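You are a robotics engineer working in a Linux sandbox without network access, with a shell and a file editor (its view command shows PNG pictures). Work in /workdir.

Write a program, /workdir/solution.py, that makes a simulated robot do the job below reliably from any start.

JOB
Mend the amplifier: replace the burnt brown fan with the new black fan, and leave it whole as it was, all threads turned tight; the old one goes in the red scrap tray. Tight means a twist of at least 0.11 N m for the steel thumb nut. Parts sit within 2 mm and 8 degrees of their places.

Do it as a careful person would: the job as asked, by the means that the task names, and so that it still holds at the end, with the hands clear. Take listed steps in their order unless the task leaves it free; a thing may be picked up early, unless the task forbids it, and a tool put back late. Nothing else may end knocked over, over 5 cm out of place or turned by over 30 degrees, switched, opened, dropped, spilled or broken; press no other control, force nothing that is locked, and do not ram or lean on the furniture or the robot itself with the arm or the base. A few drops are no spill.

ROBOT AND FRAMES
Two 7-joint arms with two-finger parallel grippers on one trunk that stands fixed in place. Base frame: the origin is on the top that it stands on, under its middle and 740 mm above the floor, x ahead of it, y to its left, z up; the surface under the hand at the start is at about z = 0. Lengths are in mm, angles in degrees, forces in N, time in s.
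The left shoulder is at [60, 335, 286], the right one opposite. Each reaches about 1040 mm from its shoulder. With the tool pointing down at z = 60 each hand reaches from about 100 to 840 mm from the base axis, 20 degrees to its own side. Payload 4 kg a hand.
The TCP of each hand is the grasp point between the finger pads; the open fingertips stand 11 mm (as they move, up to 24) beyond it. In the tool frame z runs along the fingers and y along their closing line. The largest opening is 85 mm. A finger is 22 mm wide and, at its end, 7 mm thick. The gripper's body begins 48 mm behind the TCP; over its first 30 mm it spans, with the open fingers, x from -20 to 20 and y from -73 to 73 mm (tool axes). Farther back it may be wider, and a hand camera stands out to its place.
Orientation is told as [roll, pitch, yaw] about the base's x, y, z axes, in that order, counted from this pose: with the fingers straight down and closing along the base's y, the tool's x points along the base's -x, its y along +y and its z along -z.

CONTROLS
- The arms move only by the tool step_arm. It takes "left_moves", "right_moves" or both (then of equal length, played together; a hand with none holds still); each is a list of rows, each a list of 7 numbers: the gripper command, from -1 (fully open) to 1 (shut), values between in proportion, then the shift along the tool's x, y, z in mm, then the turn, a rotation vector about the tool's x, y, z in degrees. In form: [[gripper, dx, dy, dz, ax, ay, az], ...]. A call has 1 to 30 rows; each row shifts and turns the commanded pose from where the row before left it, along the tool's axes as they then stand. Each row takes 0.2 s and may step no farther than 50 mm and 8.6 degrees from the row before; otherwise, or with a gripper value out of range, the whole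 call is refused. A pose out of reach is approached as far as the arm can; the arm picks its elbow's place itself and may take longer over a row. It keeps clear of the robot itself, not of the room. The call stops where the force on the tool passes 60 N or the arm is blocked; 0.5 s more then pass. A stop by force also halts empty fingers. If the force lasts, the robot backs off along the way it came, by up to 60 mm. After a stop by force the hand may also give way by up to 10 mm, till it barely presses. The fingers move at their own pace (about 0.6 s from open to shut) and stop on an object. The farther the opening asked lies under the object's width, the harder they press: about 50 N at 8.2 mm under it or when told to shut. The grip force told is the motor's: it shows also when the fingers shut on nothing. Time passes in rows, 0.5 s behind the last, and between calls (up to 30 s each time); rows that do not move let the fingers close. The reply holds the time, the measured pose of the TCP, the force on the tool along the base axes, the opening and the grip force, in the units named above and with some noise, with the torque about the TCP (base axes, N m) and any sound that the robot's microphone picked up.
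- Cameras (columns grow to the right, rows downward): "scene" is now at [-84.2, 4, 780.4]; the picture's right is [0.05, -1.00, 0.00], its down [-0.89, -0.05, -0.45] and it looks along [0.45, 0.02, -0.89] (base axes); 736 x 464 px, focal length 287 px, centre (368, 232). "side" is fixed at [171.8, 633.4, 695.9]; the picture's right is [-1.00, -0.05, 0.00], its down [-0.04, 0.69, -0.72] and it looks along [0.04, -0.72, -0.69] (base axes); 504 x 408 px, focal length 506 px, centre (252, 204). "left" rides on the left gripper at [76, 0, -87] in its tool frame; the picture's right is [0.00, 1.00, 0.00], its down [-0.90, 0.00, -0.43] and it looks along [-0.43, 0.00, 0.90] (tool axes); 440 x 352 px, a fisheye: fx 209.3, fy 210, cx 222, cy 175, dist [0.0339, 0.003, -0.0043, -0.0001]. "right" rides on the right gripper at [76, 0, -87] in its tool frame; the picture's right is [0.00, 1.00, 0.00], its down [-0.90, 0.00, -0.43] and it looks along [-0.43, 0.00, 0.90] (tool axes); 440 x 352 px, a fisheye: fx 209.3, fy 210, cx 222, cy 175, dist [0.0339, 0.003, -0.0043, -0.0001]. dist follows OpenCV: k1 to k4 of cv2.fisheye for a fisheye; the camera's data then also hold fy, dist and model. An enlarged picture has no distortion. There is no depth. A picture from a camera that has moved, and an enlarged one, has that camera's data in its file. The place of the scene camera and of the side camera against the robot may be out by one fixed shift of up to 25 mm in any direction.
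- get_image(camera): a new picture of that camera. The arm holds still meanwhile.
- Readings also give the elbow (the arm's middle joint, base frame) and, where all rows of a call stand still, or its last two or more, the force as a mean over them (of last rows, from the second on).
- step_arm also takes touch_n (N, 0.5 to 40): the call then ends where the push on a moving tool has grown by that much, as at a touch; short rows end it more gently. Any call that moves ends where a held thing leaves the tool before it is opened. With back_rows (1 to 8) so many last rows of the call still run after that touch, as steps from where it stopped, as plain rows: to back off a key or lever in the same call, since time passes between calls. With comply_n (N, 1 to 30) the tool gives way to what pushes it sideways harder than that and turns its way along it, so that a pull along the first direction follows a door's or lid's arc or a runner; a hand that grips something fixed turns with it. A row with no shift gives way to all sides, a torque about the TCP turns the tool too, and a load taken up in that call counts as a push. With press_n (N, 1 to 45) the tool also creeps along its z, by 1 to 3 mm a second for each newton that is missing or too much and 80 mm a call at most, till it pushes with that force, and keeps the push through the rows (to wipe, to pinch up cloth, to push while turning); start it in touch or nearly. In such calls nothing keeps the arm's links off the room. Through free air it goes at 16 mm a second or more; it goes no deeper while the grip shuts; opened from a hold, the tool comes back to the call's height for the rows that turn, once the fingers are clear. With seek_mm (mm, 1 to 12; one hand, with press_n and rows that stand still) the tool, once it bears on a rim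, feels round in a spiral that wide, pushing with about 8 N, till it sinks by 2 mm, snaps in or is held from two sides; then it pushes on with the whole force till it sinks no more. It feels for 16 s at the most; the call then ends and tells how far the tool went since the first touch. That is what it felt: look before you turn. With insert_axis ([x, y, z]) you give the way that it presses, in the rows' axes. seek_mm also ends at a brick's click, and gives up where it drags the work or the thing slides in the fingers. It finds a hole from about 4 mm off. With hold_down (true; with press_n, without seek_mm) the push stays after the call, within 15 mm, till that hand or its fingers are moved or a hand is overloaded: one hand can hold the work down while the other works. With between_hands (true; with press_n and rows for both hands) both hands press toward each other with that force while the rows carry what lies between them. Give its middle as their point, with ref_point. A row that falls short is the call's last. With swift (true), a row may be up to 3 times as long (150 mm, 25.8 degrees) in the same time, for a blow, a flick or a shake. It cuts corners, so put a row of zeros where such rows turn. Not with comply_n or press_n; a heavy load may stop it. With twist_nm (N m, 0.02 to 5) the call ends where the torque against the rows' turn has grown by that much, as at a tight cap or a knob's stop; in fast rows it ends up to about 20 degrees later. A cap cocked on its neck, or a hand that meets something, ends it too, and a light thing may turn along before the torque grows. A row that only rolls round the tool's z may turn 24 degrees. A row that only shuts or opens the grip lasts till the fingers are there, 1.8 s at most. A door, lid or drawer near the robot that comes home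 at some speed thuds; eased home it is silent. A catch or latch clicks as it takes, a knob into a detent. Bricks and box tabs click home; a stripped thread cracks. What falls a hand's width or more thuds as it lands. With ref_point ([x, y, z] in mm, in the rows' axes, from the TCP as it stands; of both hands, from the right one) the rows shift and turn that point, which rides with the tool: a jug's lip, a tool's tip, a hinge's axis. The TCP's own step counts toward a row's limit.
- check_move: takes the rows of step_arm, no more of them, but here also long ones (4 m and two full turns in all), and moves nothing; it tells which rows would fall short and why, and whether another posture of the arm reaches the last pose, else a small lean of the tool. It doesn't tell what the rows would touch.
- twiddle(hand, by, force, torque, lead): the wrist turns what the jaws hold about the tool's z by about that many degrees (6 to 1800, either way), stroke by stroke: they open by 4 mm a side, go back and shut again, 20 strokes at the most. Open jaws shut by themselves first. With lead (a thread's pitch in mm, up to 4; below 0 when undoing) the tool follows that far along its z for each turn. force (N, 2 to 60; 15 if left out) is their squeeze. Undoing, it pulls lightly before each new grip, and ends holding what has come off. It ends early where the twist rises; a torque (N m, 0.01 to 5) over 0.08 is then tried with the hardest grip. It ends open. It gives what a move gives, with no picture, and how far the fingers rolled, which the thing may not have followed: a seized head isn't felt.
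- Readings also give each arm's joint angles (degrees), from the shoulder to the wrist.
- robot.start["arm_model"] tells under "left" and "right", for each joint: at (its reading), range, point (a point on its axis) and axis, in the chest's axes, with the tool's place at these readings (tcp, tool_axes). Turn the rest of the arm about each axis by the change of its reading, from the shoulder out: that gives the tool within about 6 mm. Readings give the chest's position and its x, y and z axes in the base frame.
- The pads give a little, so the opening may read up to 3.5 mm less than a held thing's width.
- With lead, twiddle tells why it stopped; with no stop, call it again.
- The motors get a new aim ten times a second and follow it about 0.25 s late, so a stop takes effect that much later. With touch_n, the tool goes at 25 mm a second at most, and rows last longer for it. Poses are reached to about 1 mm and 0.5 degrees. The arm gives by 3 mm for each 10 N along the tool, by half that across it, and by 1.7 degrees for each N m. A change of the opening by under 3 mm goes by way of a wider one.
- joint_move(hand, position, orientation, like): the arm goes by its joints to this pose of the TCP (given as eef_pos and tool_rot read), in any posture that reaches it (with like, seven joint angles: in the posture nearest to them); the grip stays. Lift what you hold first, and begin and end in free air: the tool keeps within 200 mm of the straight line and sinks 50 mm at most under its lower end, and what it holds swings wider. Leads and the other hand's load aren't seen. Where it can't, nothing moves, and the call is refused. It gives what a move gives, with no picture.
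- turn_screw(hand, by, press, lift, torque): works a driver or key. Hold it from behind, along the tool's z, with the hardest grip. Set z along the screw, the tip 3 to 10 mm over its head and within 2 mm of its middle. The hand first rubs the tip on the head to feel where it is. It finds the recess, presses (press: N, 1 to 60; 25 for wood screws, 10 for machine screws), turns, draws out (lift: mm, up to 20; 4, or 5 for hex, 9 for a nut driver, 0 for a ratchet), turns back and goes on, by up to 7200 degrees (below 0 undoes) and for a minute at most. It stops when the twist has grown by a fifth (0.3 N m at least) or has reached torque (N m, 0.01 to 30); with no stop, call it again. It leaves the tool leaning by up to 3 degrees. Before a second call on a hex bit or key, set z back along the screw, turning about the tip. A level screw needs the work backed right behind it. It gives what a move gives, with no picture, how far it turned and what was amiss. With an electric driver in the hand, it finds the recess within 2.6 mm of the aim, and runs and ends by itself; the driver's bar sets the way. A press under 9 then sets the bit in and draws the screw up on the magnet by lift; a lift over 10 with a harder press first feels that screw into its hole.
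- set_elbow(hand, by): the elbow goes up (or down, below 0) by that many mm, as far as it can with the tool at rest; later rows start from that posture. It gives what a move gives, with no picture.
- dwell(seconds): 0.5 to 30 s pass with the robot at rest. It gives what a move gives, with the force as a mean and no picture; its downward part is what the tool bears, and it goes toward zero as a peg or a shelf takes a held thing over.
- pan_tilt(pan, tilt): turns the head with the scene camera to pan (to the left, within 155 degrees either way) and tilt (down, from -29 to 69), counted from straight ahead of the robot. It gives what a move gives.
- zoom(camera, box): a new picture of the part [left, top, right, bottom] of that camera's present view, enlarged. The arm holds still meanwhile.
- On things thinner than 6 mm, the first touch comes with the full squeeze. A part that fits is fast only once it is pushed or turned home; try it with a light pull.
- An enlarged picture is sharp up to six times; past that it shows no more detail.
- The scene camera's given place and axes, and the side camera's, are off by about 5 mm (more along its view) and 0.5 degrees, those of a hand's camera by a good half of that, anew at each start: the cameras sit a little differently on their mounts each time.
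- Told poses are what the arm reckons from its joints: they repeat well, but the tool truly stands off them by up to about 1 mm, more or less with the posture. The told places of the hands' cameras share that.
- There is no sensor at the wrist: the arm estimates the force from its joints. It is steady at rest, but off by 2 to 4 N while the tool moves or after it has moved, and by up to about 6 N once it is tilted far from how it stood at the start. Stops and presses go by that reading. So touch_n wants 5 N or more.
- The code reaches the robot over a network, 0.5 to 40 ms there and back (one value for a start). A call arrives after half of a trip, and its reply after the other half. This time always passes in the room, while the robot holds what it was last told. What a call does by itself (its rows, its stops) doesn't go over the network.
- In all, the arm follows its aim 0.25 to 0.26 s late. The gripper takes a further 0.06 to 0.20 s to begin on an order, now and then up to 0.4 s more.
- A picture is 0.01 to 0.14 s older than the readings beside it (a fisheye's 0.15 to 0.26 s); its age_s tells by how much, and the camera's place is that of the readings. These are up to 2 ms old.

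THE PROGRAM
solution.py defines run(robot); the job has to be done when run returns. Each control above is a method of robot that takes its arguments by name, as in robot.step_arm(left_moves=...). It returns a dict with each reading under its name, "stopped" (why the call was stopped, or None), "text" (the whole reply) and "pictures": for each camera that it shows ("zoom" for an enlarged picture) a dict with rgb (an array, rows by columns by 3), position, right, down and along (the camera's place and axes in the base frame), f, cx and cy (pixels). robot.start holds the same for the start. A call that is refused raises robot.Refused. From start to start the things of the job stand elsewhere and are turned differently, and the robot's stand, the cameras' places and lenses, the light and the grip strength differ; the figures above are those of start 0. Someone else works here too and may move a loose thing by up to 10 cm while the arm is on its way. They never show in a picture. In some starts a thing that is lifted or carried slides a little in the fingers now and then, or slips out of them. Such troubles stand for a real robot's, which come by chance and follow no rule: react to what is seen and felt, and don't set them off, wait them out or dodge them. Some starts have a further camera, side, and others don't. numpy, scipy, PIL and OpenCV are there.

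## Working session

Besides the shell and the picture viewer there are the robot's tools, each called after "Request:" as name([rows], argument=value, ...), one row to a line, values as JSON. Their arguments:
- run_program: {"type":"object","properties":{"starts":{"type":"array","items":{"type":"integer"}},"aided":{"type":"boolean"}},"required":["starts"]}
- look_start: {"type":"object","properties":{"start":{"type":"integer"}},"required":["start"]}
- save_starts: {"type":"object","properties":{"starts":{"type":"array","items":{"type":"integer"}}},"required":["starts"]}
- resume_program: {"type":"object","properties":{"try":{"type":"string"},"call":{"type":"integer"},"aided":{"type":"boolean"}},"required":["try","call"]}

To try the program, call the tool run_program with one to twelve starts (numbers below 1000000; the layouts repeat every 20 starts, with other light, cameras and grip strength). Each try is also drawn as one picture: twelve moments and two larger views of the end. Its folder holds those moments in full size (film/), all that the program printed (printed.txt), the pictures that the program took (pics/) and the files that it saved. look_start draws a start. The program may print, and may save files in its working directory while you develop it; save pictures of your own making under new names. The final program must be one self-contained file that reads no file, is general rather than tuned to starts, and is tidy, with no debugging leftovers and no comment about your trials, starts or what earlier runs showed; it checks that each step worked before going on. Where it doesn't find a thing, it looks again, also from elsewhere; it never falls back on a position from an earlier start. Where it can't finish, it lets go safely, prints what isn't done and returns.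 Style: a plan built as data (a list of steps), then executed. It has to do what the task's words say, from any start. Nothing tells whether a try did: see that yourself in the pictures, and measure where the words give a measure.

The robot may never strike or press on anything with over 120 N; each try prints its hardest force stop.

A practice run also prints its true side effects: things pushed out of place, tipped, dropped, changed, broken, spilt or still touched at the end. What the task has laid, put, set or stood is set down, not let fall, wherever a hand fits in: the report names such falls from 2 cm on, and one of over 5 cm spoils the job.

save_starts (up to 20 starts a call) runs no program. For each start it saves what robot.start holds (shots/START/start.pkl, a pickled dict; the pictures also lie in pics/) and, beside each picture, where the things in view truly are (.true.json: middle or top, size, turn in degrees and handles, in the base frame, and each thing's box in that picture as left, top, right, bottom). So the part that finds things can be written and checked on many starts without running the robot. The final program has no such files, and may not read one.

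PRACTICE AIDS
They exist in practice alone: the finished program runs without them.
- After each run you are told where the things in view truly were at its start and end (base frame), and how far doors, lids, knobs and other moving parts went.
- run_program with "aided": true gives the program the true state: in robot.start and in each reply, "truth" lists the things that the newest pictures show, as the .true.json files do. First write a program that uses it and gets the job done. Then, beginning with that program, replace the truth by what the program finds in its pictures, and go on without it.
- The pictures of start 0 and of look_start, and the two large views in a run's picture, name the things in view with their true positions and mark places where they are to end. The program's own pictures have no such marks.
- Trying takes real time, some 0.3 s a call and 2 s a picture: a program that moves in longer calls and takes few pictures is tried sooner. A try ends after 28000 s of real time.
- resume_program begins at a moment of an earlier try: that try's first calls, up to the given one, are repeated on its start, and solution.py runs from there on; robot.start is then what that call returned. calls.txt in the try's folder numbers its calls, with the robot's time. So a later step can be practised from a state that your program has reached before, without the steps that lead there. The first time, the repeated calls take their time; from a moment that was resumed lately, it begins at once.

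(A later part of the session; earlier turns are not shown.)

View /workdir/v/m0.png

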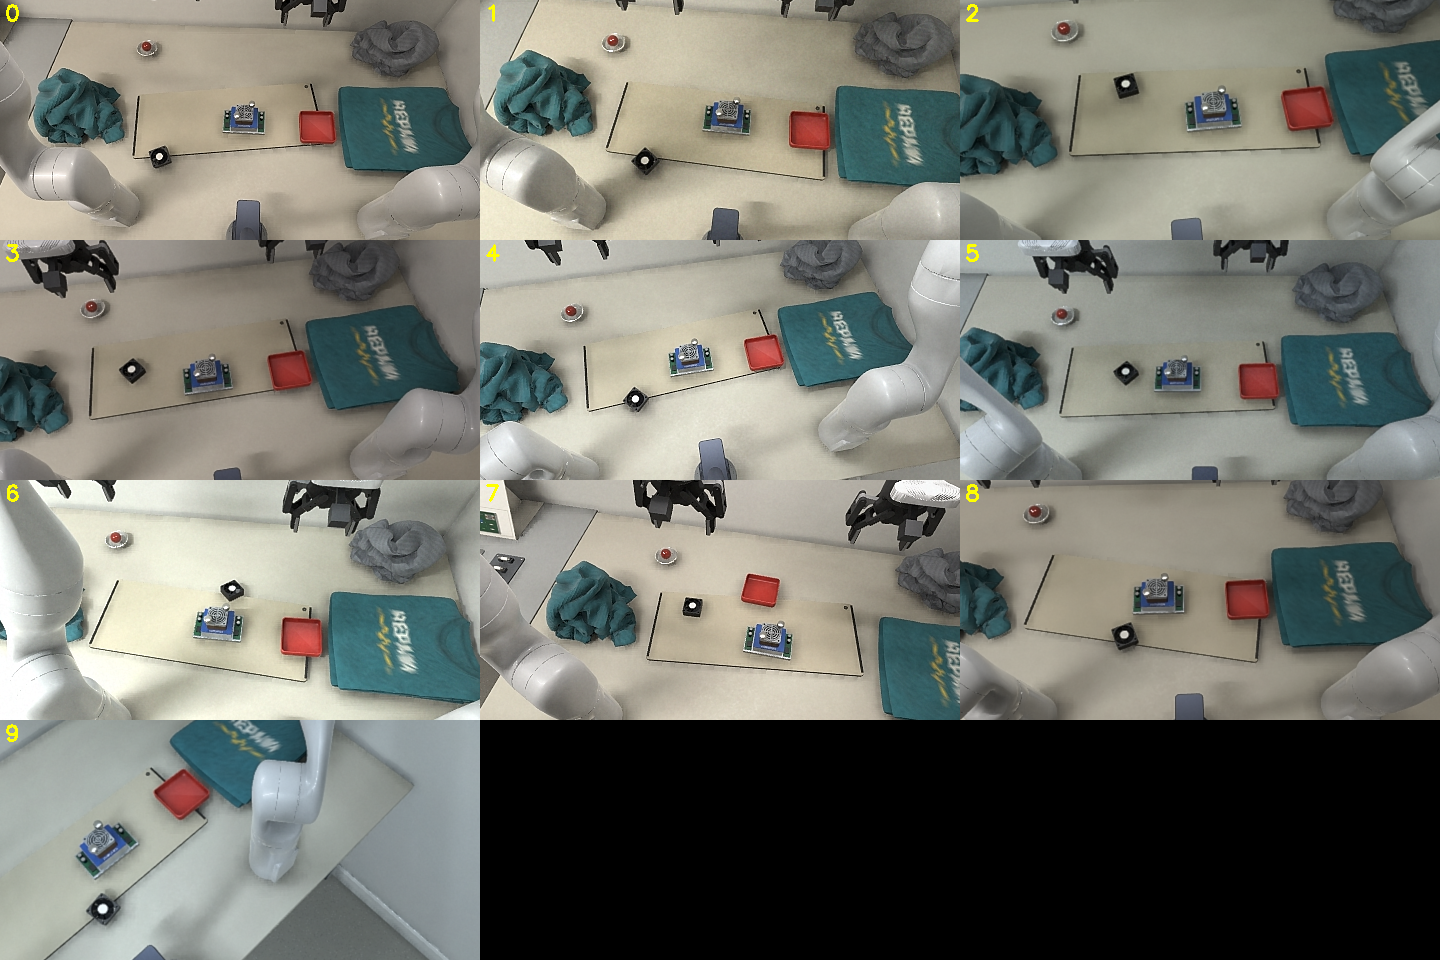

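View /workdir/v/m10.png

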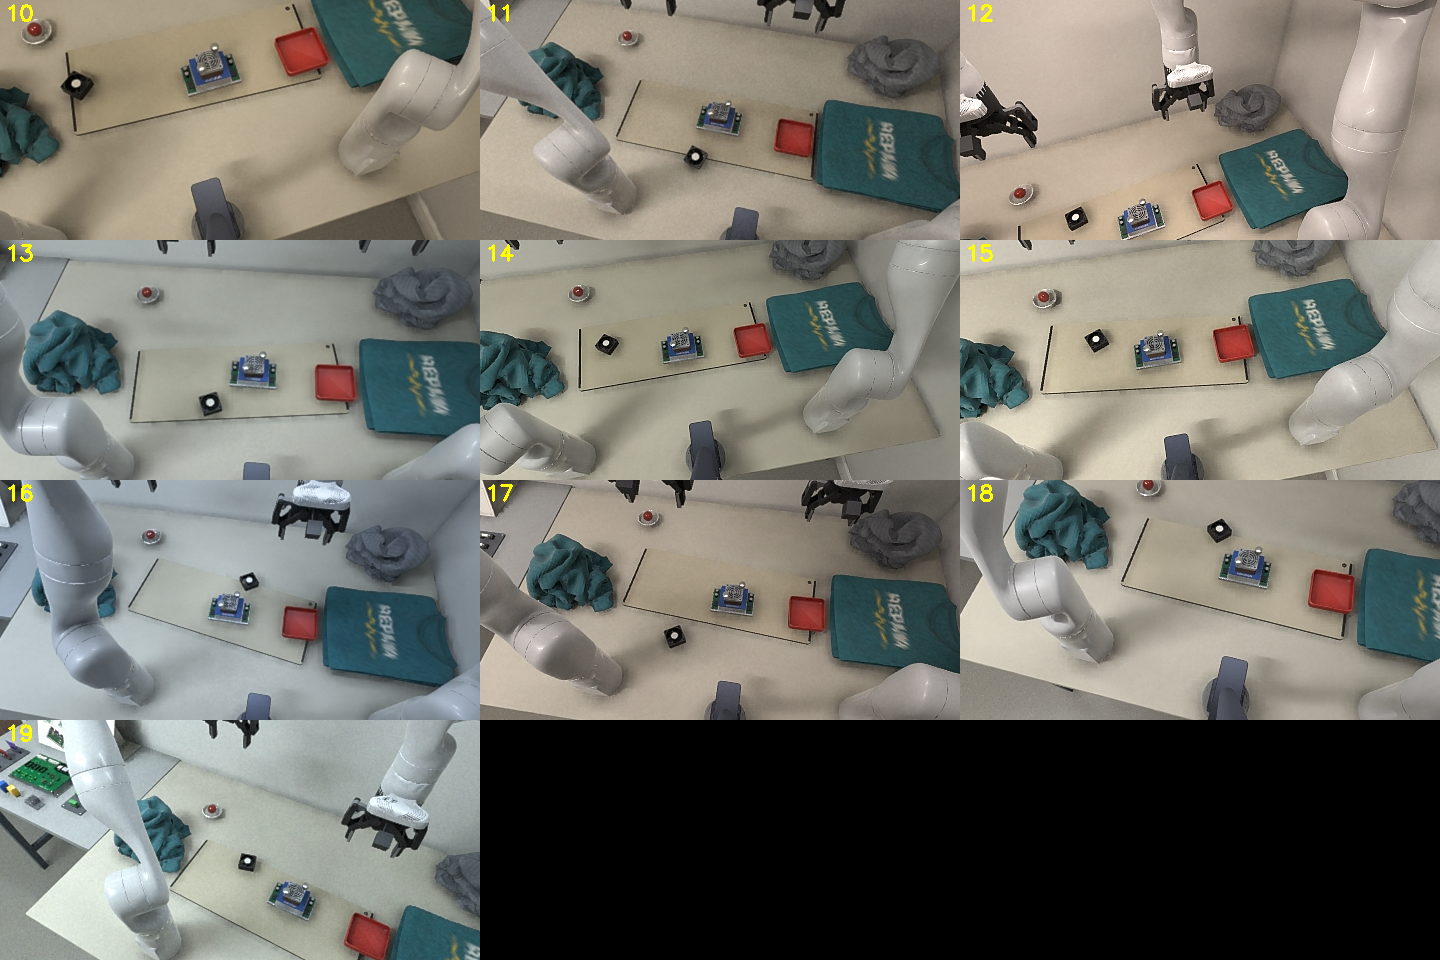

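```bash
cd /workdir; cat > base.py <<'E'
import numpy as np, cv2, pickle
from scipy.spatial.transform import Rotation as Rot
DOWN = np.diag([-1.0, 1.0, -1.0])
def rot_of(rpy): return Rot.from_euler('xyz', rpy, degrees=True).as_matrix() @ DOWN
def rpy_of(R): return Rot.from_matrix(R @ DOWN).as_euler('xyz', degrees=True)
class Arm:
    def __init__(s, robot, side):
        s.robot=robot; s.side=side; s.r=robot.start; s.g=-1.0
    def pose(s): return np.array(s.r[s.side+'_eef_pos'],float), rot_of(s.r[s.side+'_tool_rot'])
    def rows(s,p,R,step=45,ang=8):
        p0,R0=s.pose()
        rv=Rot.from_matrix(R0.T@R).as_rotvec()
        n=max(1,int(np.ceil(max(np.linalg.norm(p-p0)/step,np.degrees(np.linalg.norm(rv))/ang))))
        rows=[];Rc=R0
        for i in range(n):
            rows.append([s.g,*map(float,Rc.T@(p-p0)/n),*map(float,np.degrees(rv)/n)])
            Rc=Rc@Rot.from_rotvec(rv/n).as_matrix()
        return rows
    def step(s,rows,**k):
        s.r=s.robot.step_arm(**{s.side+'_moves':rows},**k); return s.r
    def go(s,p,R=None,step=45,ang=8,**k):
        if R is None: R=s.pose()[1]
        rows=s.rows(np.array(p,float),R,step,ang)
        for i in range(0,len(rows),30): s.step(rows[i:i+30],**k)
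        s.show('go '+str(np.round(p,1)))
        return s.r
    def grip(s,g,n=1):
        s.g=g; s.step([[g,0,0,0,0,0,0]]*n); s.show('grip %.2f'%g)
    def show(s,t):
        r=s.r;d=s.side
        print(t,'t',r['time'],r[d+'_eef_pos'],r[d+'_tool_rot'],'F',r[d+'_wrist_force'],'T',r[d+'_wrist_torque'],'gap',r[d+'_finger_gap'],r[d+'_grasp_force'],r['stopped'],list(r.get('pictures',{})))
def truth(r,name): return [t for t in r['truth'] if t['name']==name and 'centre' in t]
E
cat > e1.py <<'E'
def run(robot):
    print(type(robot.start['truth']), str(robot.start['truth'])[:300])
    L=Arm(robot,'left'); Rr=Arm(robot,'right')
    Rr.go([400,-300,300])
    print(Rr.r['text'])
    L.go([340,20,150],rot_of([0,0,0]))
    r=robot.get_image(camera='left'); print(r['text'])
    r=robot.zoom(camera='left',box=[150,60,300,180]); print(r['text']); print({k:(v if k!='rgb' else v.shape) for k,v in r['pictures']['zoom'].items()})
    L.go([405,20,130],rot_of([0,0,0]))
    r=robot.get_image(camera='left')
    r=robot.zoom(camera='left',box=[147,20,297,140])
    L.go([290,20,130],rot_of([0,0,0]))
    r=robot.zoom(camera='left',box=[147,120,297,240])
    L.go([329,60,130],rot_of([0,0,-90]))
    r=robot.zoom(camera='left',box=[147,120,297,240])
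    L.go([215,251,120],rot_of([0,0,0]))
    r=robot.zoom(camera='left',box=[162,100,282,200])
    r=robot.zoom(camera='scene',box=[330,185,420,250]);print({k:(v if k!='rgb' else v.shape) for k,v in r['pictures']['zoom'].items()})
    r=robot.zoom(camera='side',box=[130,180,230,270])
E
cat base.py e1.py > solution.py
```

```text
(no output)
```

Request:
run_program(starts=[0], aided=true)

```text
start 0: the program ran to its end; ended at 12 s after 15 calls; force stops 0; side effects: none; picture: runs/002_start0/film.png
truly, at the start (base frame, mm): new black fan middle [204.0, 251.0, 16.0], turned 114.0 degrees; grey fan guard middle [329.0, 20.0, 69.0], turned -90.0 degrees; steel thumb nut middle [309.0, 40.0, 82.0], turned -90.0 degrees; steel thumb nut middle [349.0, 0.0, 82.0], turned -90.0 degrees; burnt brown fan middle [329.0, 20.0, 55.0], turned -90.0 degrees; red scrap tray top [319.0, -195.0, 14.0], turned -90.0 degrees; red scrap tray middle [319.0, -194.0, 21.0], turned -90.0 degrees; amplifier heat sink middle [329.0, 20.0, 43.0], turned -90.0 degrees; beige work board middle [346.0, 70.0, 6.0], turned -82.0 degrees; red trackball ball middle [602.0, 366.0, 24.0], turned -6.0 degrees; small white dish middle [602.0, 366.0, 10.0], turned -6.0 degrees; folded teal t-shirt middle [330.0, -453.0, 29.0], turned -179.0 degrees
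truly, at the end (base frame, mm): new black fan middle [204.0, 251.0, 16.0], turned 114.0 degrees; grey fan guard middle [329.0, 20.0, 69.0], turned -90.0 degrees; steel thumb nut middle [309.0, 40.0, 82.0], turned -90.0 degrees; steel thumb nut middle [349.0, 0.0, 82.0], turned -90.0 degrees; burnt brown fan middle [329.0, 20.0, 55.0], turned -90.0 degrees; red scrap tray top [319.0, -195.0, 14.0], turned -90.0 degrees; beige work board middle [346.0, 70.0, 6.0], turned -82.0 degrees; amplifier heat sink middle [329.0, 20.0, 43.0], turned -90.0 degrees; teal t-shirt middle [329.0, 518.0, 44.0], its own corners (two of the hem, then the upper outer ends) [[235.0, 510.0, 3.0], [339.0, 536.0, 2.0], [248.0, 392.0, 12.0], [260.0, 577.0, 1.0]], the middle of its top edge [438.0, 486.0, 4.0], 12% lying open; red scrap tray middle [319.0, -194.0, 21.0], turned -90.0 degrees; folded teal t-shirt middle [330.0, -453.0, 29.0], turned -179.0 degrees; folded teal t-shirt middle [334.0, -459.0, 9.0], turned 179.0 degrees; grey t-shirt middle [614.0, -449.0, 54.0], its own corners (two of the hem, then the upper outer ends) [[697.0, -487.0, 2.0], [672.0, -470.0, 2.0], [703.0, -400.0, 26.0], [692.0, -407.0, 1.0]], the middle of its top edge [584.0, -439.0, 88.0], 10% lying open; red trackball ball middle [602.0, 366.0, 24.0], turned -6.0 degrees; small white dish middle [602.0, 366.0, 10.0], turned -6.0 degrees
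<class 'list'> [{'name': 'new black fan', 'centre': [204.0, 251.0, 16.0], 'size': [50.0, 50.0, 20.0], 'yaw': 114.0, 'tilt': 11, 'foot_top_z': [0.0, 32.0]}, {'name': 'grey fan guard', 'centre': [329.0, 20.0, 69.0], 'size': [50.0, 50.0, 8.0], 'yaw': -90.0, 'tilt': 0, 'foot_top_z': [65.0, 73.0]}, {'name': 'steel thum
go [ 400 -300  300] t 1.5 [399.6, -300.3, 299.4] [0.2, -0.4, -0.1] F [-0.3, -2.4, 1.0] T [0.35, 0.01, -0.26] gap 85.1 0.1 None []
time: 1.5
left_eef_pos: [427.3, 171.4, 371.1]
left_tool_rot: [0.0, -0.1, 0.0]
left_wrist_force: [0.1, 1.2, 1.5]
left_wrist_torque: [-0.17, 0.07, 0.05]
left_finger_gap: 85.1
left_grasp_force: 0.0
left_joint angles: [-3.1, 14.7, -35.4, 80.5, 8.5, 87.4, 148.3]
left_elbow: [163.0, 341.9, 694.0]
right_eef_pos: [399.6, -300.3, 299.4]
right_tool_rot: [0.2, -0.4, -0.1]
right_wrist_force: [-0.3, -2.4, 1.0]
right_wrist_torque: [0.35, 0.01, -0.26]
right_finger_gap: 85.1
right_grasp_force: 0.1
right_joint angles: [-20.3, 6.9, -28.0, 101.6, 3.3, 72.0, 171.4]
right_elbow: [101.9, -351.8, 704.3]
right joints allow a turn about the tool's z of: [350.0, 0.0]
chest position: [-0.2, -0.0, 285.5]
chest axes: [[1.0, 0.0, 0.0], [0.0, 1.0, 0.0], [0.0, 0.0, 1.0]]
head pan, tilt: [3.0, 63.1]
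go [340  20 150] t 3.6 [340.0, 20.0, 149.4] [0.0, -0.1, 0.0] F [-1.0, 0.7, 0.0] T [-0.01, -0.24, 0.1] gap 85.1 0.0 None []
taken
2.55 times; it has an f, cx and cy of its own
{'position': array([263.3,  20. , 236.3]), 'right': array([ 1.9e-03,  1.0e+00, -3.0e-04]), 'down': array([ 0.9013, -0.0016,  0.4332]), 'along': array([ 0.4332, -0.0012, -0.9013]), 'f': 533.9, 'cx': 210.2, 'cy': 381.9, 'age_s': 0.179, 'rgb': (440, 440, 3)}
go [405  20 130] t 4.7 [405.3, 21.0, 130.0] [0.0, 0.0, 0.0] F [-0.3, -0.9, 0.7] T [0.1, -0.12, 0.09] gap 85.1 0.0 None []
go [290  20 130] t 5.8 [289.5, 18.6, 130.8] [-0.1, -0.3, 0.0] F [0.9, -2.5, -0.5] T [0.38, 0.15, 0.16] gap 85.1 0.1 None []
go [329  60 130] t 8.7 [329.3, 60.8, 129.1] [-0.4, -0.1, -89.9] F [-2.8, -0.1, -1.8] T [0.18, -0.37, -0.02] gap 85.1 0.0 None []
go [215 251 120] t 12.1 [221.0, 242.8, 122.1] [0.4, 0.1, -3.6] F [-1.8, 0.4, -1.5] T [-0.09, -0.25, 0.08] gap 85.1 0.0 None []
{'position': array([-84.2,   4. , 780.4]), 'right': array([ 0.053 , -0.9986,  0.    ]), 'down': array([-0.8905, -0.0472, -0.4525]), 'along': array([ 0.4518,  0.024 , -0.8918]), 'f': 2046.4, 'cx': 318.0, 'cy': 335.5, 'age_s': 0.047, 'rgb': (464, 736, 3)}
```

```bash
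cd /workdir; ls runs/002_start0 runs/002_start0/pics; cat runs/002_start0/calls.txt | cut -c1-200; cat > mont.py <<'E'
import sys,cv2,numpy as np
def mont(ims,out,cols=3,h=None):
    ims=[cv2.imread(i) if isinstance(i,str) else i for i in ims]
    if h: ims=[cv2.resize(i,(int(i.shape[1]*h/i.shape[0]),h),interpolation=cv2.INTER_AREA if h<i.shape[0] else cv2.INTER_CUBIC) for i in ims]
    H=max(i.shape[0] for i in ims);W=max(i.shape[1] for i in ims)
    rows=(len(ims)+cols-1)//cols
    m=np.zeros((rows*H,cols*W,3),np.uint8)
    for k,i in enumerate(ims): m[k//cols*H:k//cols*H+i.shape[0],k%cols*W:k%cols*W+i.shape[1]]=i
    cv2.imwrite(out,m)
if __name__=='__main__':
    mont(sys.argv[3:],sys.argv[1],int(sys.argv[2]))
E
python3 mont.py v/a.png 3 $(ls runs/002_start0/pics/*.png | grep -v 000_)
```

```text
runs/002_start0:
calls.txt
film
film.png
pics
printed.txt
solution.py

runs/002_start0/pics:
000_left.json
000_left.png
000_right.json
000_right.png
000_scene.json
000_scene.png
000_side.json
000_side.png
003_left.json
003_left.png
004_zoom.json
004_zoom.png
006_left.json
006_left.png
007_zoom.json
007_zoom.png
010_zoom.json
010_zoom.png
012_zoom.json
012_zoom.png
015_zoom.json
015_zoom.png
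016_zoom.json
016_zoom.png
017_zoom.json
017_zoom.png
1 1.5 s step_arm
2 3.6 s step_arm
3 3.6 s get_image
4 3.6 s zoom
5 4.7 s step_arm
6 4.7 s get_image
7 4.7 s zoom
8 5.8 s step_arm
9 5.8 s zoom
10 8.7 s step_arm
11 8.7 s zoom
12 12.1 s step_arm
13 12.1 s zoom
14 12.1 s zoom
15 12.1 s zoom
```

View /workdir/v/a.png

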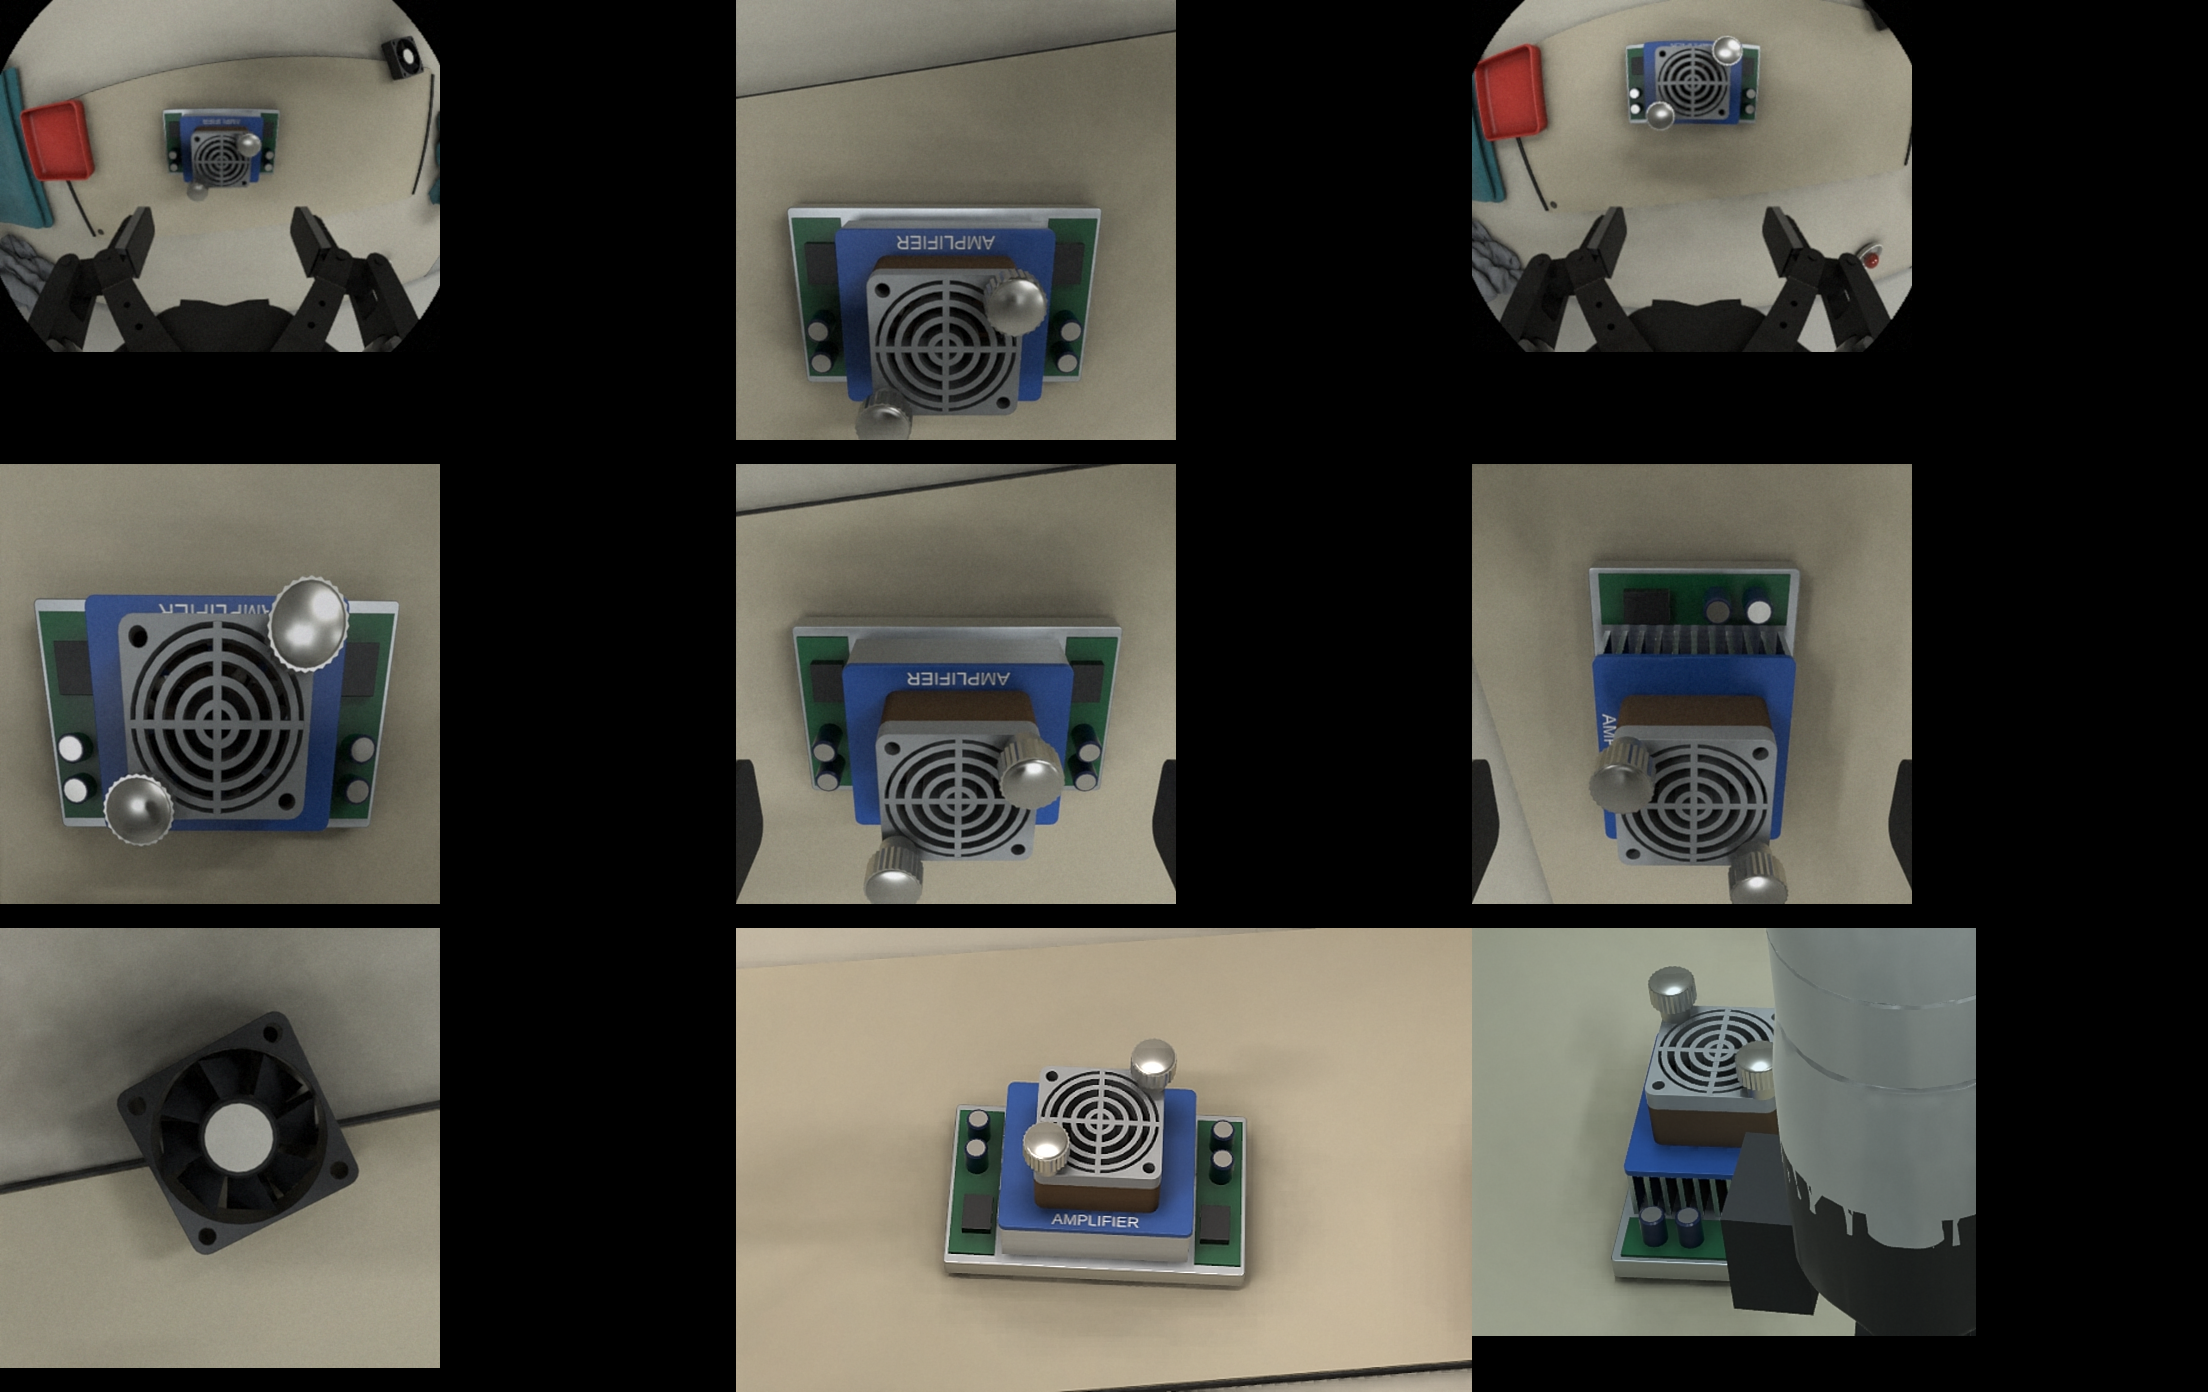

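```bash
cd /workdir; cat > e2.py <<'E'
def G(gap): return 1-2*gap/85.
def run(robot):
    L=Arm(robot,'left'); Rr=Arm(robot,'right')
    Rr.go([400,-300,300])
    L.go([329,150,130],rot_of([0,0,-45]))
    print(L.r['left_joint angles'])
    for i in range(3): L.step([[L.g,0,0,0,0,0,0]]); L.show('still')
    for gap in (85,58,50,26,18,0):
        L.grip(G(gap))
        L.go([329,180,42],rot_of([0,0,-45]))
        L.step([[L.g,0,0,2,0,0,0]]*15,touch_n=6); L.show('touch %d'%gap)
        if gap==85: print(L.r['text'])
        L.r=robot.dwell(seconds=0.5); L.show('dwell')
        L.go([329,180,45],rot_of([0,0,-45]))
    L.grip(G(32))
    L.go([329,180,130]); L.go([309,40,130],rot_of([0,0,-45]));L.go([309,40,130],rot_of([0,0,-45]))
    L.go([309,40,101],rot_of([0,0,-45]),step=10);L.go([309,40,101],rot_of([0,0,-45]))
    robot.zoom(camera='left',box=[162,140,282,260])
    print(L.r['left_joint angles'])
    for k in range(4):
        L.r=robot.twiddle(hand='left',by=-1080,lead=-0.7,torque=0.3); L.show('tw')
        print([l for l in L.r['text'].split('\n') if not l.startswith(('right','chest','head','left_'))], list(L.r))
        r=robot.zoom(camera='left',box=[162,140,282,260])
        print(truth(r,'steel thumb nut'),truth(r,'amplifier heat sink'))
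        if L.r['left_grasp_force']>3: break
E
cat base.py e2.py > solution.py
```

```text
(no output)
```

Request:
run_program(starts=[0], aided=true)

```text
start 0: the program ran to its end; ended at 227 s after 48 calls; force stops 0; side effects: amp nut0 is still touched; picture: runs/003_start0/film.png
truly, at the start (base frame, mm): new black fan middle [204.0, 251.0, 16.0], turned 114.0 degrees; grey fan guard middle [329.0, 20.0, 69.0], turned -90.0 degrees; steel thumb nut middle [309.0, 40.0, 82.0], turned -90.0 degrees; steel thumb nut middle [349.0, 0.0, 82.0], turned -90.0 degrees; burnt brown fan middle [329.0, 20.0, 55.0], turned -90.0 degrees; red scrap tray top [319.0, -195.0, 14.0], turned -90.0 degrees; red scrap tray middle [319.0, -194.0, 21.0], turned -90.0 degrees; amplifier heat sink middle [329.0, 20.0, 43.0], turned -90.0 degrees; beige work board middle [346.0, 70.0, 6.0], turned -82.0 degrees; red trackball ball middle [602.0, 366.0, 24.0], turned -6.0 degrees; small white dish middle [602.0, 366.0, 10.0], turned -6.0 degrees; folded teal t-shirt middle [330.0, -453.0, 29.0], turned -179.0 degrees
truly, at the end (base frame, mm): new black fan middle [204.0, 251.0, 16.0], turned 114.0 degrees; grey fan guard middle [326.0, 20.0, 69.0], turned -89.0 degrees; steel thumb nut middle [306.0, 40.0, 91.0], turned -51.0 degrees; steel thumb nut middle [346.0, 0.0, 82.0], turned -89.0 degrees; burnt brown fan middle [326.0, 20.0, 55.0], turned -89.0 degrees; red scrap tray top [319.0, -194.0, 14.0], turned -90.0 degrees; amplifier heat sink middle [326.0, 20.0, 43.0], turned -89.0 degrees; beige work board middle [346.0, 70.0, 6.0], turned -82.0 degrees; red scrap tray middle [319.0, -194.0, 21.0], turned -90.0 degrees; folded teal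 t-shirt middle [330.0, -453.0, 29.0], turned -179.0 degrees; folded teal t-shirt middle [334.0, -459.0, 9.0], turned 179.0 degrees; grey t-shirt middle [614.0, -449.0, 54.0], its own corners (two of the hem, then the upper outer ends) [[697.0, -487.0, 2.0], [672.0, -470.0, 2.0], [703.0, -400.0, 26.0], [692.0, -407.0, 1.0]], the middle of its top edge [584.0, -439.0, 88.0], 10% lying open; red trackball ball middle [602.0, 366.0, 24.0], turned -6.0 degrees
 [75.0, 93.0]}, {'name': 'steel thumb nut', 'centre': [349.0, 0.0, 82.0], 'size': [18.0, 18.0, 18.0], 'yaw': -90.0, 'tilt': 0, 'foot_top_z': [73.0, 91.0]}] [{'name': 'amplifier heat sink', 'centre': [329.0, 20.0, 43.0], 'size': [124.0, 76.0, 72.0], 'yaw': -90.0, 'tilt': 0, 'foot_top_z': [7.0, 80.0]}]
tw t 192.8 [306.2, 39.5, 106.5] [-0.4, -0.2, -4.5] F [-0.5, -0.8, 0.8] T [0.03, -0.17, 0.25] gap 26.0 0.0 None []
['time: 192.8', 'fingers rolled: -810.0', 'strokes: 6'] ['stopped', 'text', 'time', 'left_eef_pos', 'left_tool_rot', 'left_wrist_force', 'left_mean force', 'left_wrist_torque', 'left_finger_gap', 'left_grasp_force', 'left_joint angles', 'left_elbow', 'right_eef_pos', 'right_tool_rot', 'right_wrist_force', 'right_mean force', 'right_wrist_torque', 'right_finger_gap', 'right_grasp_force', 'right_joint angles', 'right_elbow', 'chest position', 'chest axes', 'head pan, tilt', 'fingers rolled', 'strokes', 'truth', 'pictures']
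[{'name': 'steel thumb nut', 'centre': [306.0, 40.0, 85.0], 'size': [18.0, 18.0, 18.0], 'yaw': -51.0, 'tilt': 0, 'foot_top_z': [76.0, 94.0]}, {'name': 'steel thumb nut', 'centre': [346.0, 0.0, 82.0], 'size': [18.0, 18.0, 18.0], 'yaw': -89.0, 'tilt': 0, 'foot_top_z': [73.0, 91.0]}] [{'name': 'amplifier heat sink', 'centre': [326.0, 20.0, 43.0], 'size': [124.0, 76.0, 72.0], 'yaw': -89.0, 'tilt': 0, 'foot_top_z': [7.0, 80.0]}]
tw t 226.8 [306.5, 40.1, 112.1] [-0.2, -0.2, -4.7] F [-1.2, 0.5, 0.1] T [-0.08, -0.33, 0.02] gap 17.7 49.9 it has come off its thread and is still held []
['time: 226.8', 'fingers rolled: -360.0', 'strokes: 3', 'stopped: it has come off its thread and is still held'] ['stopped', 'text', 'time', 'left_eef_pos', 'left_tool_rot', 'left_wrist_force', 'left_wrist_torque', 'left_finger_gap', 'left_grasp_force', 'left_joint angles', 'left_elbow', 'right_eef_pos', 'right_tool_rot', 'right_wrist_force', 'right_wrist_torque', 'right_finger_gap', 'right_grasp_force', 'right_joint angles', 'right_elbow', 'chest position', 'chest axes', 'head pan, tilt', 'fingers rolled', 'strokes', 'truth', 'pictures']
[{'name': 'steel thumb nut', 'centre': [306.0, 40.0, 91.0], 'size': [18.0, 18.0, 18.0], 'yaw': -51.0, 'tilt': 0, 'foot_top_z': [82.0, 100.0]}, {'name': 'steel thumb nut', 'centre': [346.0, 0.0, 82.0], 'size': [18.0, 18.0, 18.0], 'yaw': -89.0, 'tilt': 0, 'foot_top_z': [73.0, 91.0]}] [{'name': 'amplifier heat sink', 'centre': [326.0, 20.0, 43.0], 'size': [124.0, 76.0, 72.0], 'yaw': -89.0, 'tilt': 0, 'foot_top_z': [7.0, 80.0]}]
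```

```bash
cd /workdir; cut -c1-260 runs/003_start0/printed.txt | grep -v '^right_' | grep -v "^chest"; python3 mont.py v/a.png 3 $(ls runs/003_start0/pics/*.png | grep -v 000_)
```

```text
go [ 400 -300  300] t 2.3 [400.6, -298.6, 300.2] [-0.1, -0.3, -0.1] F [-0.8, -1.3, 0.4] T [0.18, -0.11, 0.02] gap 85.1 0.1 None []
go [329 150 130] t 4.0 [328.5, 149.4, 129.7] [-0.2, 0.1, -45.0] F [0.8, -0.2, 0.6] T [0.06, 0.14, 0.05] gap 85.1 0.0 None []
[-2.6, 25.6, -47.6, 122.6, 27.6, 43.0, 162.0]
still t 4.7 [328.3, 149.7, 129.5] [-0.4, 0.0, -45.0] F [-0.1, -0.7, 0.6] T [0.1, -0.03, 0.06] gap 85.1 0.0 None []
still t 5.4 [328.4, 149.7, 129.5] [-0.3, 0.0, -45.0] F [-0.1, -0.7, 0.3] T [0.11, -0.05, 0.04] gap 85.1 0.0 None []
still t 6.1 [328.4, 149.7, 129.5] [-0.3, 0.0, -45.0] F [0.2, -1.1, -0.1] T [0.17, 0.02, 0.06] gap 85.1 0.1 None []
grip -1.00 t 6.8 [328.4, 149.7, 129.5] [-0.3, 0.0, -45.0] F [0.5, -1.1, -0.1] T [0.18, 0.06, 0.06] gap 85.1 0.1 None []
go [329 180  42] t 7.9 [329.9, 179.9, 42.6] [-0.1, 0.1, -44.9] F [0.1, -0.7, -1.3] T [0.1, -0.2, 0.02] gap 85.1 0.0 None []
touch 85 t 11.4 [329.7, 179.8, 18.0] [0.0, 0.0, -44.9] F [1.1, 1.6, 0.9] T [-0.2, 0.29, 0.1] gap 85.1 0.4 stopped in row 15 (left hand): the force on the tool changed by as much as was asked; the commanded pose now lies on the row's line, as far along as the t
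time: 11.4
left_eef_pos: [329.7, 179.8, 18.0]
left_tool_rot: [0.0, 0.0, -44.9]
left_wrist_force: [1.1, 1.6, 0.9]
left_wrist_torque: [-0.2, 0.29, 0.1]
left_finger_gap: 85.1
left_grasp_force: 0.4
left_joint angles: [9.5, 37.8, -26.3, 131.8, 50.6, 20.5, 145.4]
left_elbow: [312.9, 294.2, 619.9]
left joints allow a turn about the tool's z of: [50.0, -360.0]
head pan, tilt: [3.0, 63.1]
stopped in row 15 (left hand): the force on the tool changed by as much as was asked; the commanded pose now lies on the row's line, as far along as the tool got
dwell t 12.4 [330.2, 179.8, 18.0] [0.0, 0.0, -45.0] F [1.3, 1.9, -0.5] T [-0.24, 0.23, 0.09] gap 85.1 0.4 None []
go [329 180  45] t 13.1 [328.1, 180.7, 44.9] [0.1, -0.1, -45.0] F [0.6, 0.9, -0.3] T [-0.18, 0.11, 0.02] gap 85.1 0.2 None []
grip -0.36 t 14.2 [328.2, 180.7, 44.8] [0.1, -0.1, -45.0] F [1.3, 0.6, 0.2] T [-0.05, 0.24, 0.01] gap 58.3 0.1 None []
go [329 180  42] t 14.9 [329.5, 180.0, 41.7] [0.0, -0.1, -45.0] F [0.9, -0.5, 1.3] T [0.06, 0.07, 0.04] gap 58.3 0.0 None []
touch 58 t 17.5 [329.9, 179.9, 26.2] [0.0, -0.1, -45.0] F [0.1, 0.7, 1.4] T [-0.03, -0.1, 0.22] gap 58.3 0.0 stopped in row 11 (left hand): the force on the tool changed by as much as was asked; the commanded pose now lies on the row's line, as far along as th
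dwell t 18.5 [329.9, 179.9, 26.2] [0.0, -0.1, -45.0] F [0.3, 1.1, 1.1] T [-0.06, -0.08, 0.17] gap 58.3 0.0 None []
go [329 180  45] t 19.2 [328.0, 180.0, 45.6] [0.3, 0.2, -45.0] F [-1.3, 1.3, -0.9] T [-0.18, -0.32, 0.04] gap 58.3 0.1 None []
grip -0.18 t 20.1 [328.1, 180.0, 45.4] [0.3, 0.2, -45.0] F [-1.2, 0.5, -1.0] T [-0.05, -0.31, 0.01] gap 50.4 0.1 None []
go [329 180  42] t 20.8 [328.9, 179.6, 42.0] [0.0, -0.1, -45.0] F [-0.3, 0.1, 1.3] T [0.04, -0.07, 0.09] gap 50.4 0.0 None []
touch 50 t 23.2 [329.7, 179.2, 28.1] [0.0, -0.1, -45.0] F [-0.2, -0.8, 0.5] T [0.17, 0.07, 0.02] gap 50.4 0.3 stopped in row 10 (left hand): the force on the tool changed by as much as was asked; the commanded pose now lies on the row's line, as far along as t
dwell t 24.2 [329.7, 179.3, 28.1] [0.0, -0.1, -45.0] F [-0.4, -1.0, -0.1] T [0.15, 0.06, 0.0] gap 50.4 0.0 None []
go [329 180  45] t 24.9 [328.4, 180.7, 44.8] [-0.2, 0.0, -45.0] F [1.3, -0.8, -0.7] T [-0.06, 0.24, 0.09] gap 50.4 0.1 None []
grip 0.39 t 26.0 [328.3, 180.8, 44.6] [-0.2, 0.0, -45.0] F [1.0, -1.3, -0.3] T [0.05, 0.22, 0.08] gap 26.4 0.1 None []
go [329 180  42] t 26.7 [329.1, 179.5, 42.2] [-0.2, 0.1, -45.0] F [-0.3, -1.7, 1.1] T [0.13, 0.01, 0.15] gap 26.4 0.1 None []
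touch 26 t 28.9 [329.0, 179.7, 31.0] [-0.2, 0.1, -44.9] F [-0.2, 0.4, 1.2] T [-0.09, -0.02, 0.01] gap 26.4 0.1 stopped in row 8 (left hand): the force on the tool changed by as much as was asked; the commanded pose now lies on the row's line, as far along as t
dwell t 29.9 [329.2, 179.7, 31.0] [-0.2, 0.1, -44.9] F [-0.1, 0.6, 1.2] T [-0.09, -0.01, 0.01] gap 26.4 0.0 None []
go [329 180  45] t 30.6 [328.7, 179.8, 44.5] [0.5, 0.0, -45.0] F [-0.7, -0.3, 0.5] T [-0.04, -0.19, 0.02] gap 26.4 0.1 None []
grip 0.58 t 31.5 [328.7, 180.0, 44.6] [0.5, 0.1, -45.0] F [-0.7, -0.8, 1.3] T [0.06, -0.18, -0.04] gap 18.4 0.0 None []
go [329 180  42] t 32.2 [329.0, 180.3, 42.0] [-0.2, 0.0, -45.0] F [-0.3, 0.2, -0.2] T [-0.08, -0.13, 0.09] gap 18.4 0.1 None []
touch 18 t 34.3 [329.0, 180.1, 31.4] [-0.2, 0.0, -45.0] F [1.3, 0.5, 0.7] T [0.01, 0.17, 0.13] gap 18.4 0.0 stopped in row 8 (left hand): the force on the tool changed by as much as was asked; the commanded pose now lies on the row's line, as far along as the 
dwell t 35.3 [329.1, 180.2, 31.4] [-0.2, 0.0, -45.0] F [1.0, 0.7, 0.0] T [-0.05, 0.22, 0.11] gap 18.4 0.0 None []
go [329 180  45] t 36.0 [329.7, 179.3, 45.0] [-0.1, -0.1, -45.0] F [0.8, 1.1, -0.4] T [-0.08, 0.22, -0.13] gap 18.4 0.0 None []
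grip 1.00 t 36.9 [329.7, 179.5, 44.9] [-0.1, 0.0, -45.0] F [0.2, 1.0, -1.3] T [-0.03, 0.09, -0.11] gap 0.0 36.6 None []
go [329 180  42] t 37.6 [328.4, 180.4, 42.1] [-0.1, 0.0, -45.0] F [0.8, -0.1, -0.4] T [0.13, 0.06, -0.02] gap 0.0 35.9 None []
touch 0 t 39.8 [328.8, 180.1, 31.0] [-0.1, 0.0, -45.0] F [0.8, -0.1, 1.0] T [-0.01, 0.24, -0.02] gap 0.0 40.0 stopped in row 8 (left hand): the force on the tool changed by as much as was asked; the commanded pose now lies on the row's line, as far along as th
dwell t 40.8 [328.9, 180.1, 31.0] [-0.1, 0.0, -45.0] F [0.5, -0.3, 0.7] T [0.03, 0.22, -0.02] gap 0.0 36.9 None []
go [329 180  45] t 41.5 [328.6, 180.1, 45.5] [-0.1, -0.1, -45.0] F [-1.3, 2.0, 0.3] T [-0.2, -0.06, 0.06] gap 0.0 36.7 None []
grip 0.25 t 42.6 [328.8, 180.3, 44.7] [-0.1, -0.1, -45.0] F [-0.6, 1.3, -0.7] T [-0.17, 0.09, 0.05] gap 31.9 0.1 None []
go [329 180 130] t 43.6 [328.4, 179.5, 130.3] [0.0, -0.2, -45.0] F [0.0, 0.0, -0.3] T [0.03, 0.08, 0.25] gap 31.9 0.0 None []
go [309  40 130] t 44.9 [308.3, 39.3, 129.1] [0.2, 0.3, -45.0] F [1.0, 0.8, -0.3] T [-0.03, 0.23, 0.12] gap 31.9 0.1 None []
go [309  40 130] t 45.6 [309.7, 40.7, 130.7] [-0.2, -0.3, -45.0] F [0.0, -0.5, -0.1] T [0.0, -0.03, 0.19] gap 31.9 0.0 None []
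go [309  40 101] t 46.7 [308.3, 40.0, 100.6] [0.1, 0.2, -45.0] F [0.0, -1.5, 1.3] T [0.14, -0.14, -0.03] gap 31.9 0.0 None []
go [309  40 101] t 47.4 [309.5, 40.1, 101.1] [0.1, 0.2, -45.0] F [0.9, -1.0, 0.2] T [0.1, 0.14, -0.04] gap 31.9 0.1 None []
[18.4, 35.3, -44.2, 114.2, 35.0, 44.8, 141.7]
tw t 123.1 [309.3, 39.7, 104.8] [-0.2, -0.6, -94.9] F [1.1, 0.8, -1.7] T [0.11, 0.18, 0.17] gap 26.0 0.0 None []
['time: 123.1', 'fingers rolled: -1030.0', 'strokes: 6'] ['stopped', 'text', 'time', 'left_eef_pos', 'left_tool_rot', 'left_wrist_force', 'left_mean force', 'left_wrist_torque', 'left_finger_gap', 'left_grasp_force', 'left_joint angles', 'left_elbow', 'right_e
[{'name': 'steel thumb nut', 'centre': [309.0, 40.0, 84.0], 'size': [18.0, 18.0, 18.0], 'yaw': -140.0, 'tilt': 0, 'foot_top_z': [75.0, 93.0]}, {'name': 'steel thumb nut', 'centre': [349.0, 0.0, 82.0], 'size': [18.0, 18.0, 18.0], 'yaw': -90.0, 'tilt': 0, 'foot_
tw t 192.8 [306.2, 39.5, 106.5] [-0.4, -0.2, -4.5] F [-0.5, -0.8, 0.8] T [0.03, -0.17, 0.25] gap 26.0 0.0 None []
['time: 192.8', 'fingers rolled: -810.0', 'strokes: 6'] ['stopped', 'text', 'time', 'left_eef_pos', 'left_tool_rot', 'left_wrist_force', 'left_mean force', 'left_wrist_torque', 'left_finger_gap', 'left_grasp_force', 'left_joint angles', 'left_elbow', 'right_ee
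[{'name': 'steel thumb nut', 'centre': [306.0, 40.0, 85.0], 'size': [18.0, 18.0, 18.0], 'yaw': -51.0, 'tilt': 0, 'foot_top_z': [76.0, 94.0]}, {'name': 'steel thumb nut', 'centre': [346.0, 0.0, 82.0], 'size': [18.0, 18.0, 18.0], 'yaw': -89.0, 'tilt': 0, 'foot_t
tw t 226.8 [306.5, 40.1, 112.1] [-0.2, -0.2, -4.7] F [-1.2, 0.5, 0.1] T [-0.08, -0.33, 0.02] gap 17.7 49.9 it has come off its thread and is still held []
['time: 226.8', 'fingers rolled: -360.0', 'strokes: 3', 'stopped: it has come off its thread and is still held'] ['stopped', 'text', 'time', 'left_eef_pos', 'left_tool_rot', 'left_wrist_force', 'left_wrist_torque', 'left_finger_gap', 'left_grasp_force', 'left_
[{'name': 'steel thumb nut', 'centre': [306.0, 40.0, 91.0], 'size': [18.0, 18.0, 18.0], 'yaw': -51.0, 'tilt': 0, 'foot_top_z': [82.0, 100.0]}, {'name': 'steel thumb nut', 'centre': [346.0, 0.0, 82.0], 'size': [18.0, 18.0, 18.0], 'yaw': -89.0, 'tilt': 0, 'foot_
```

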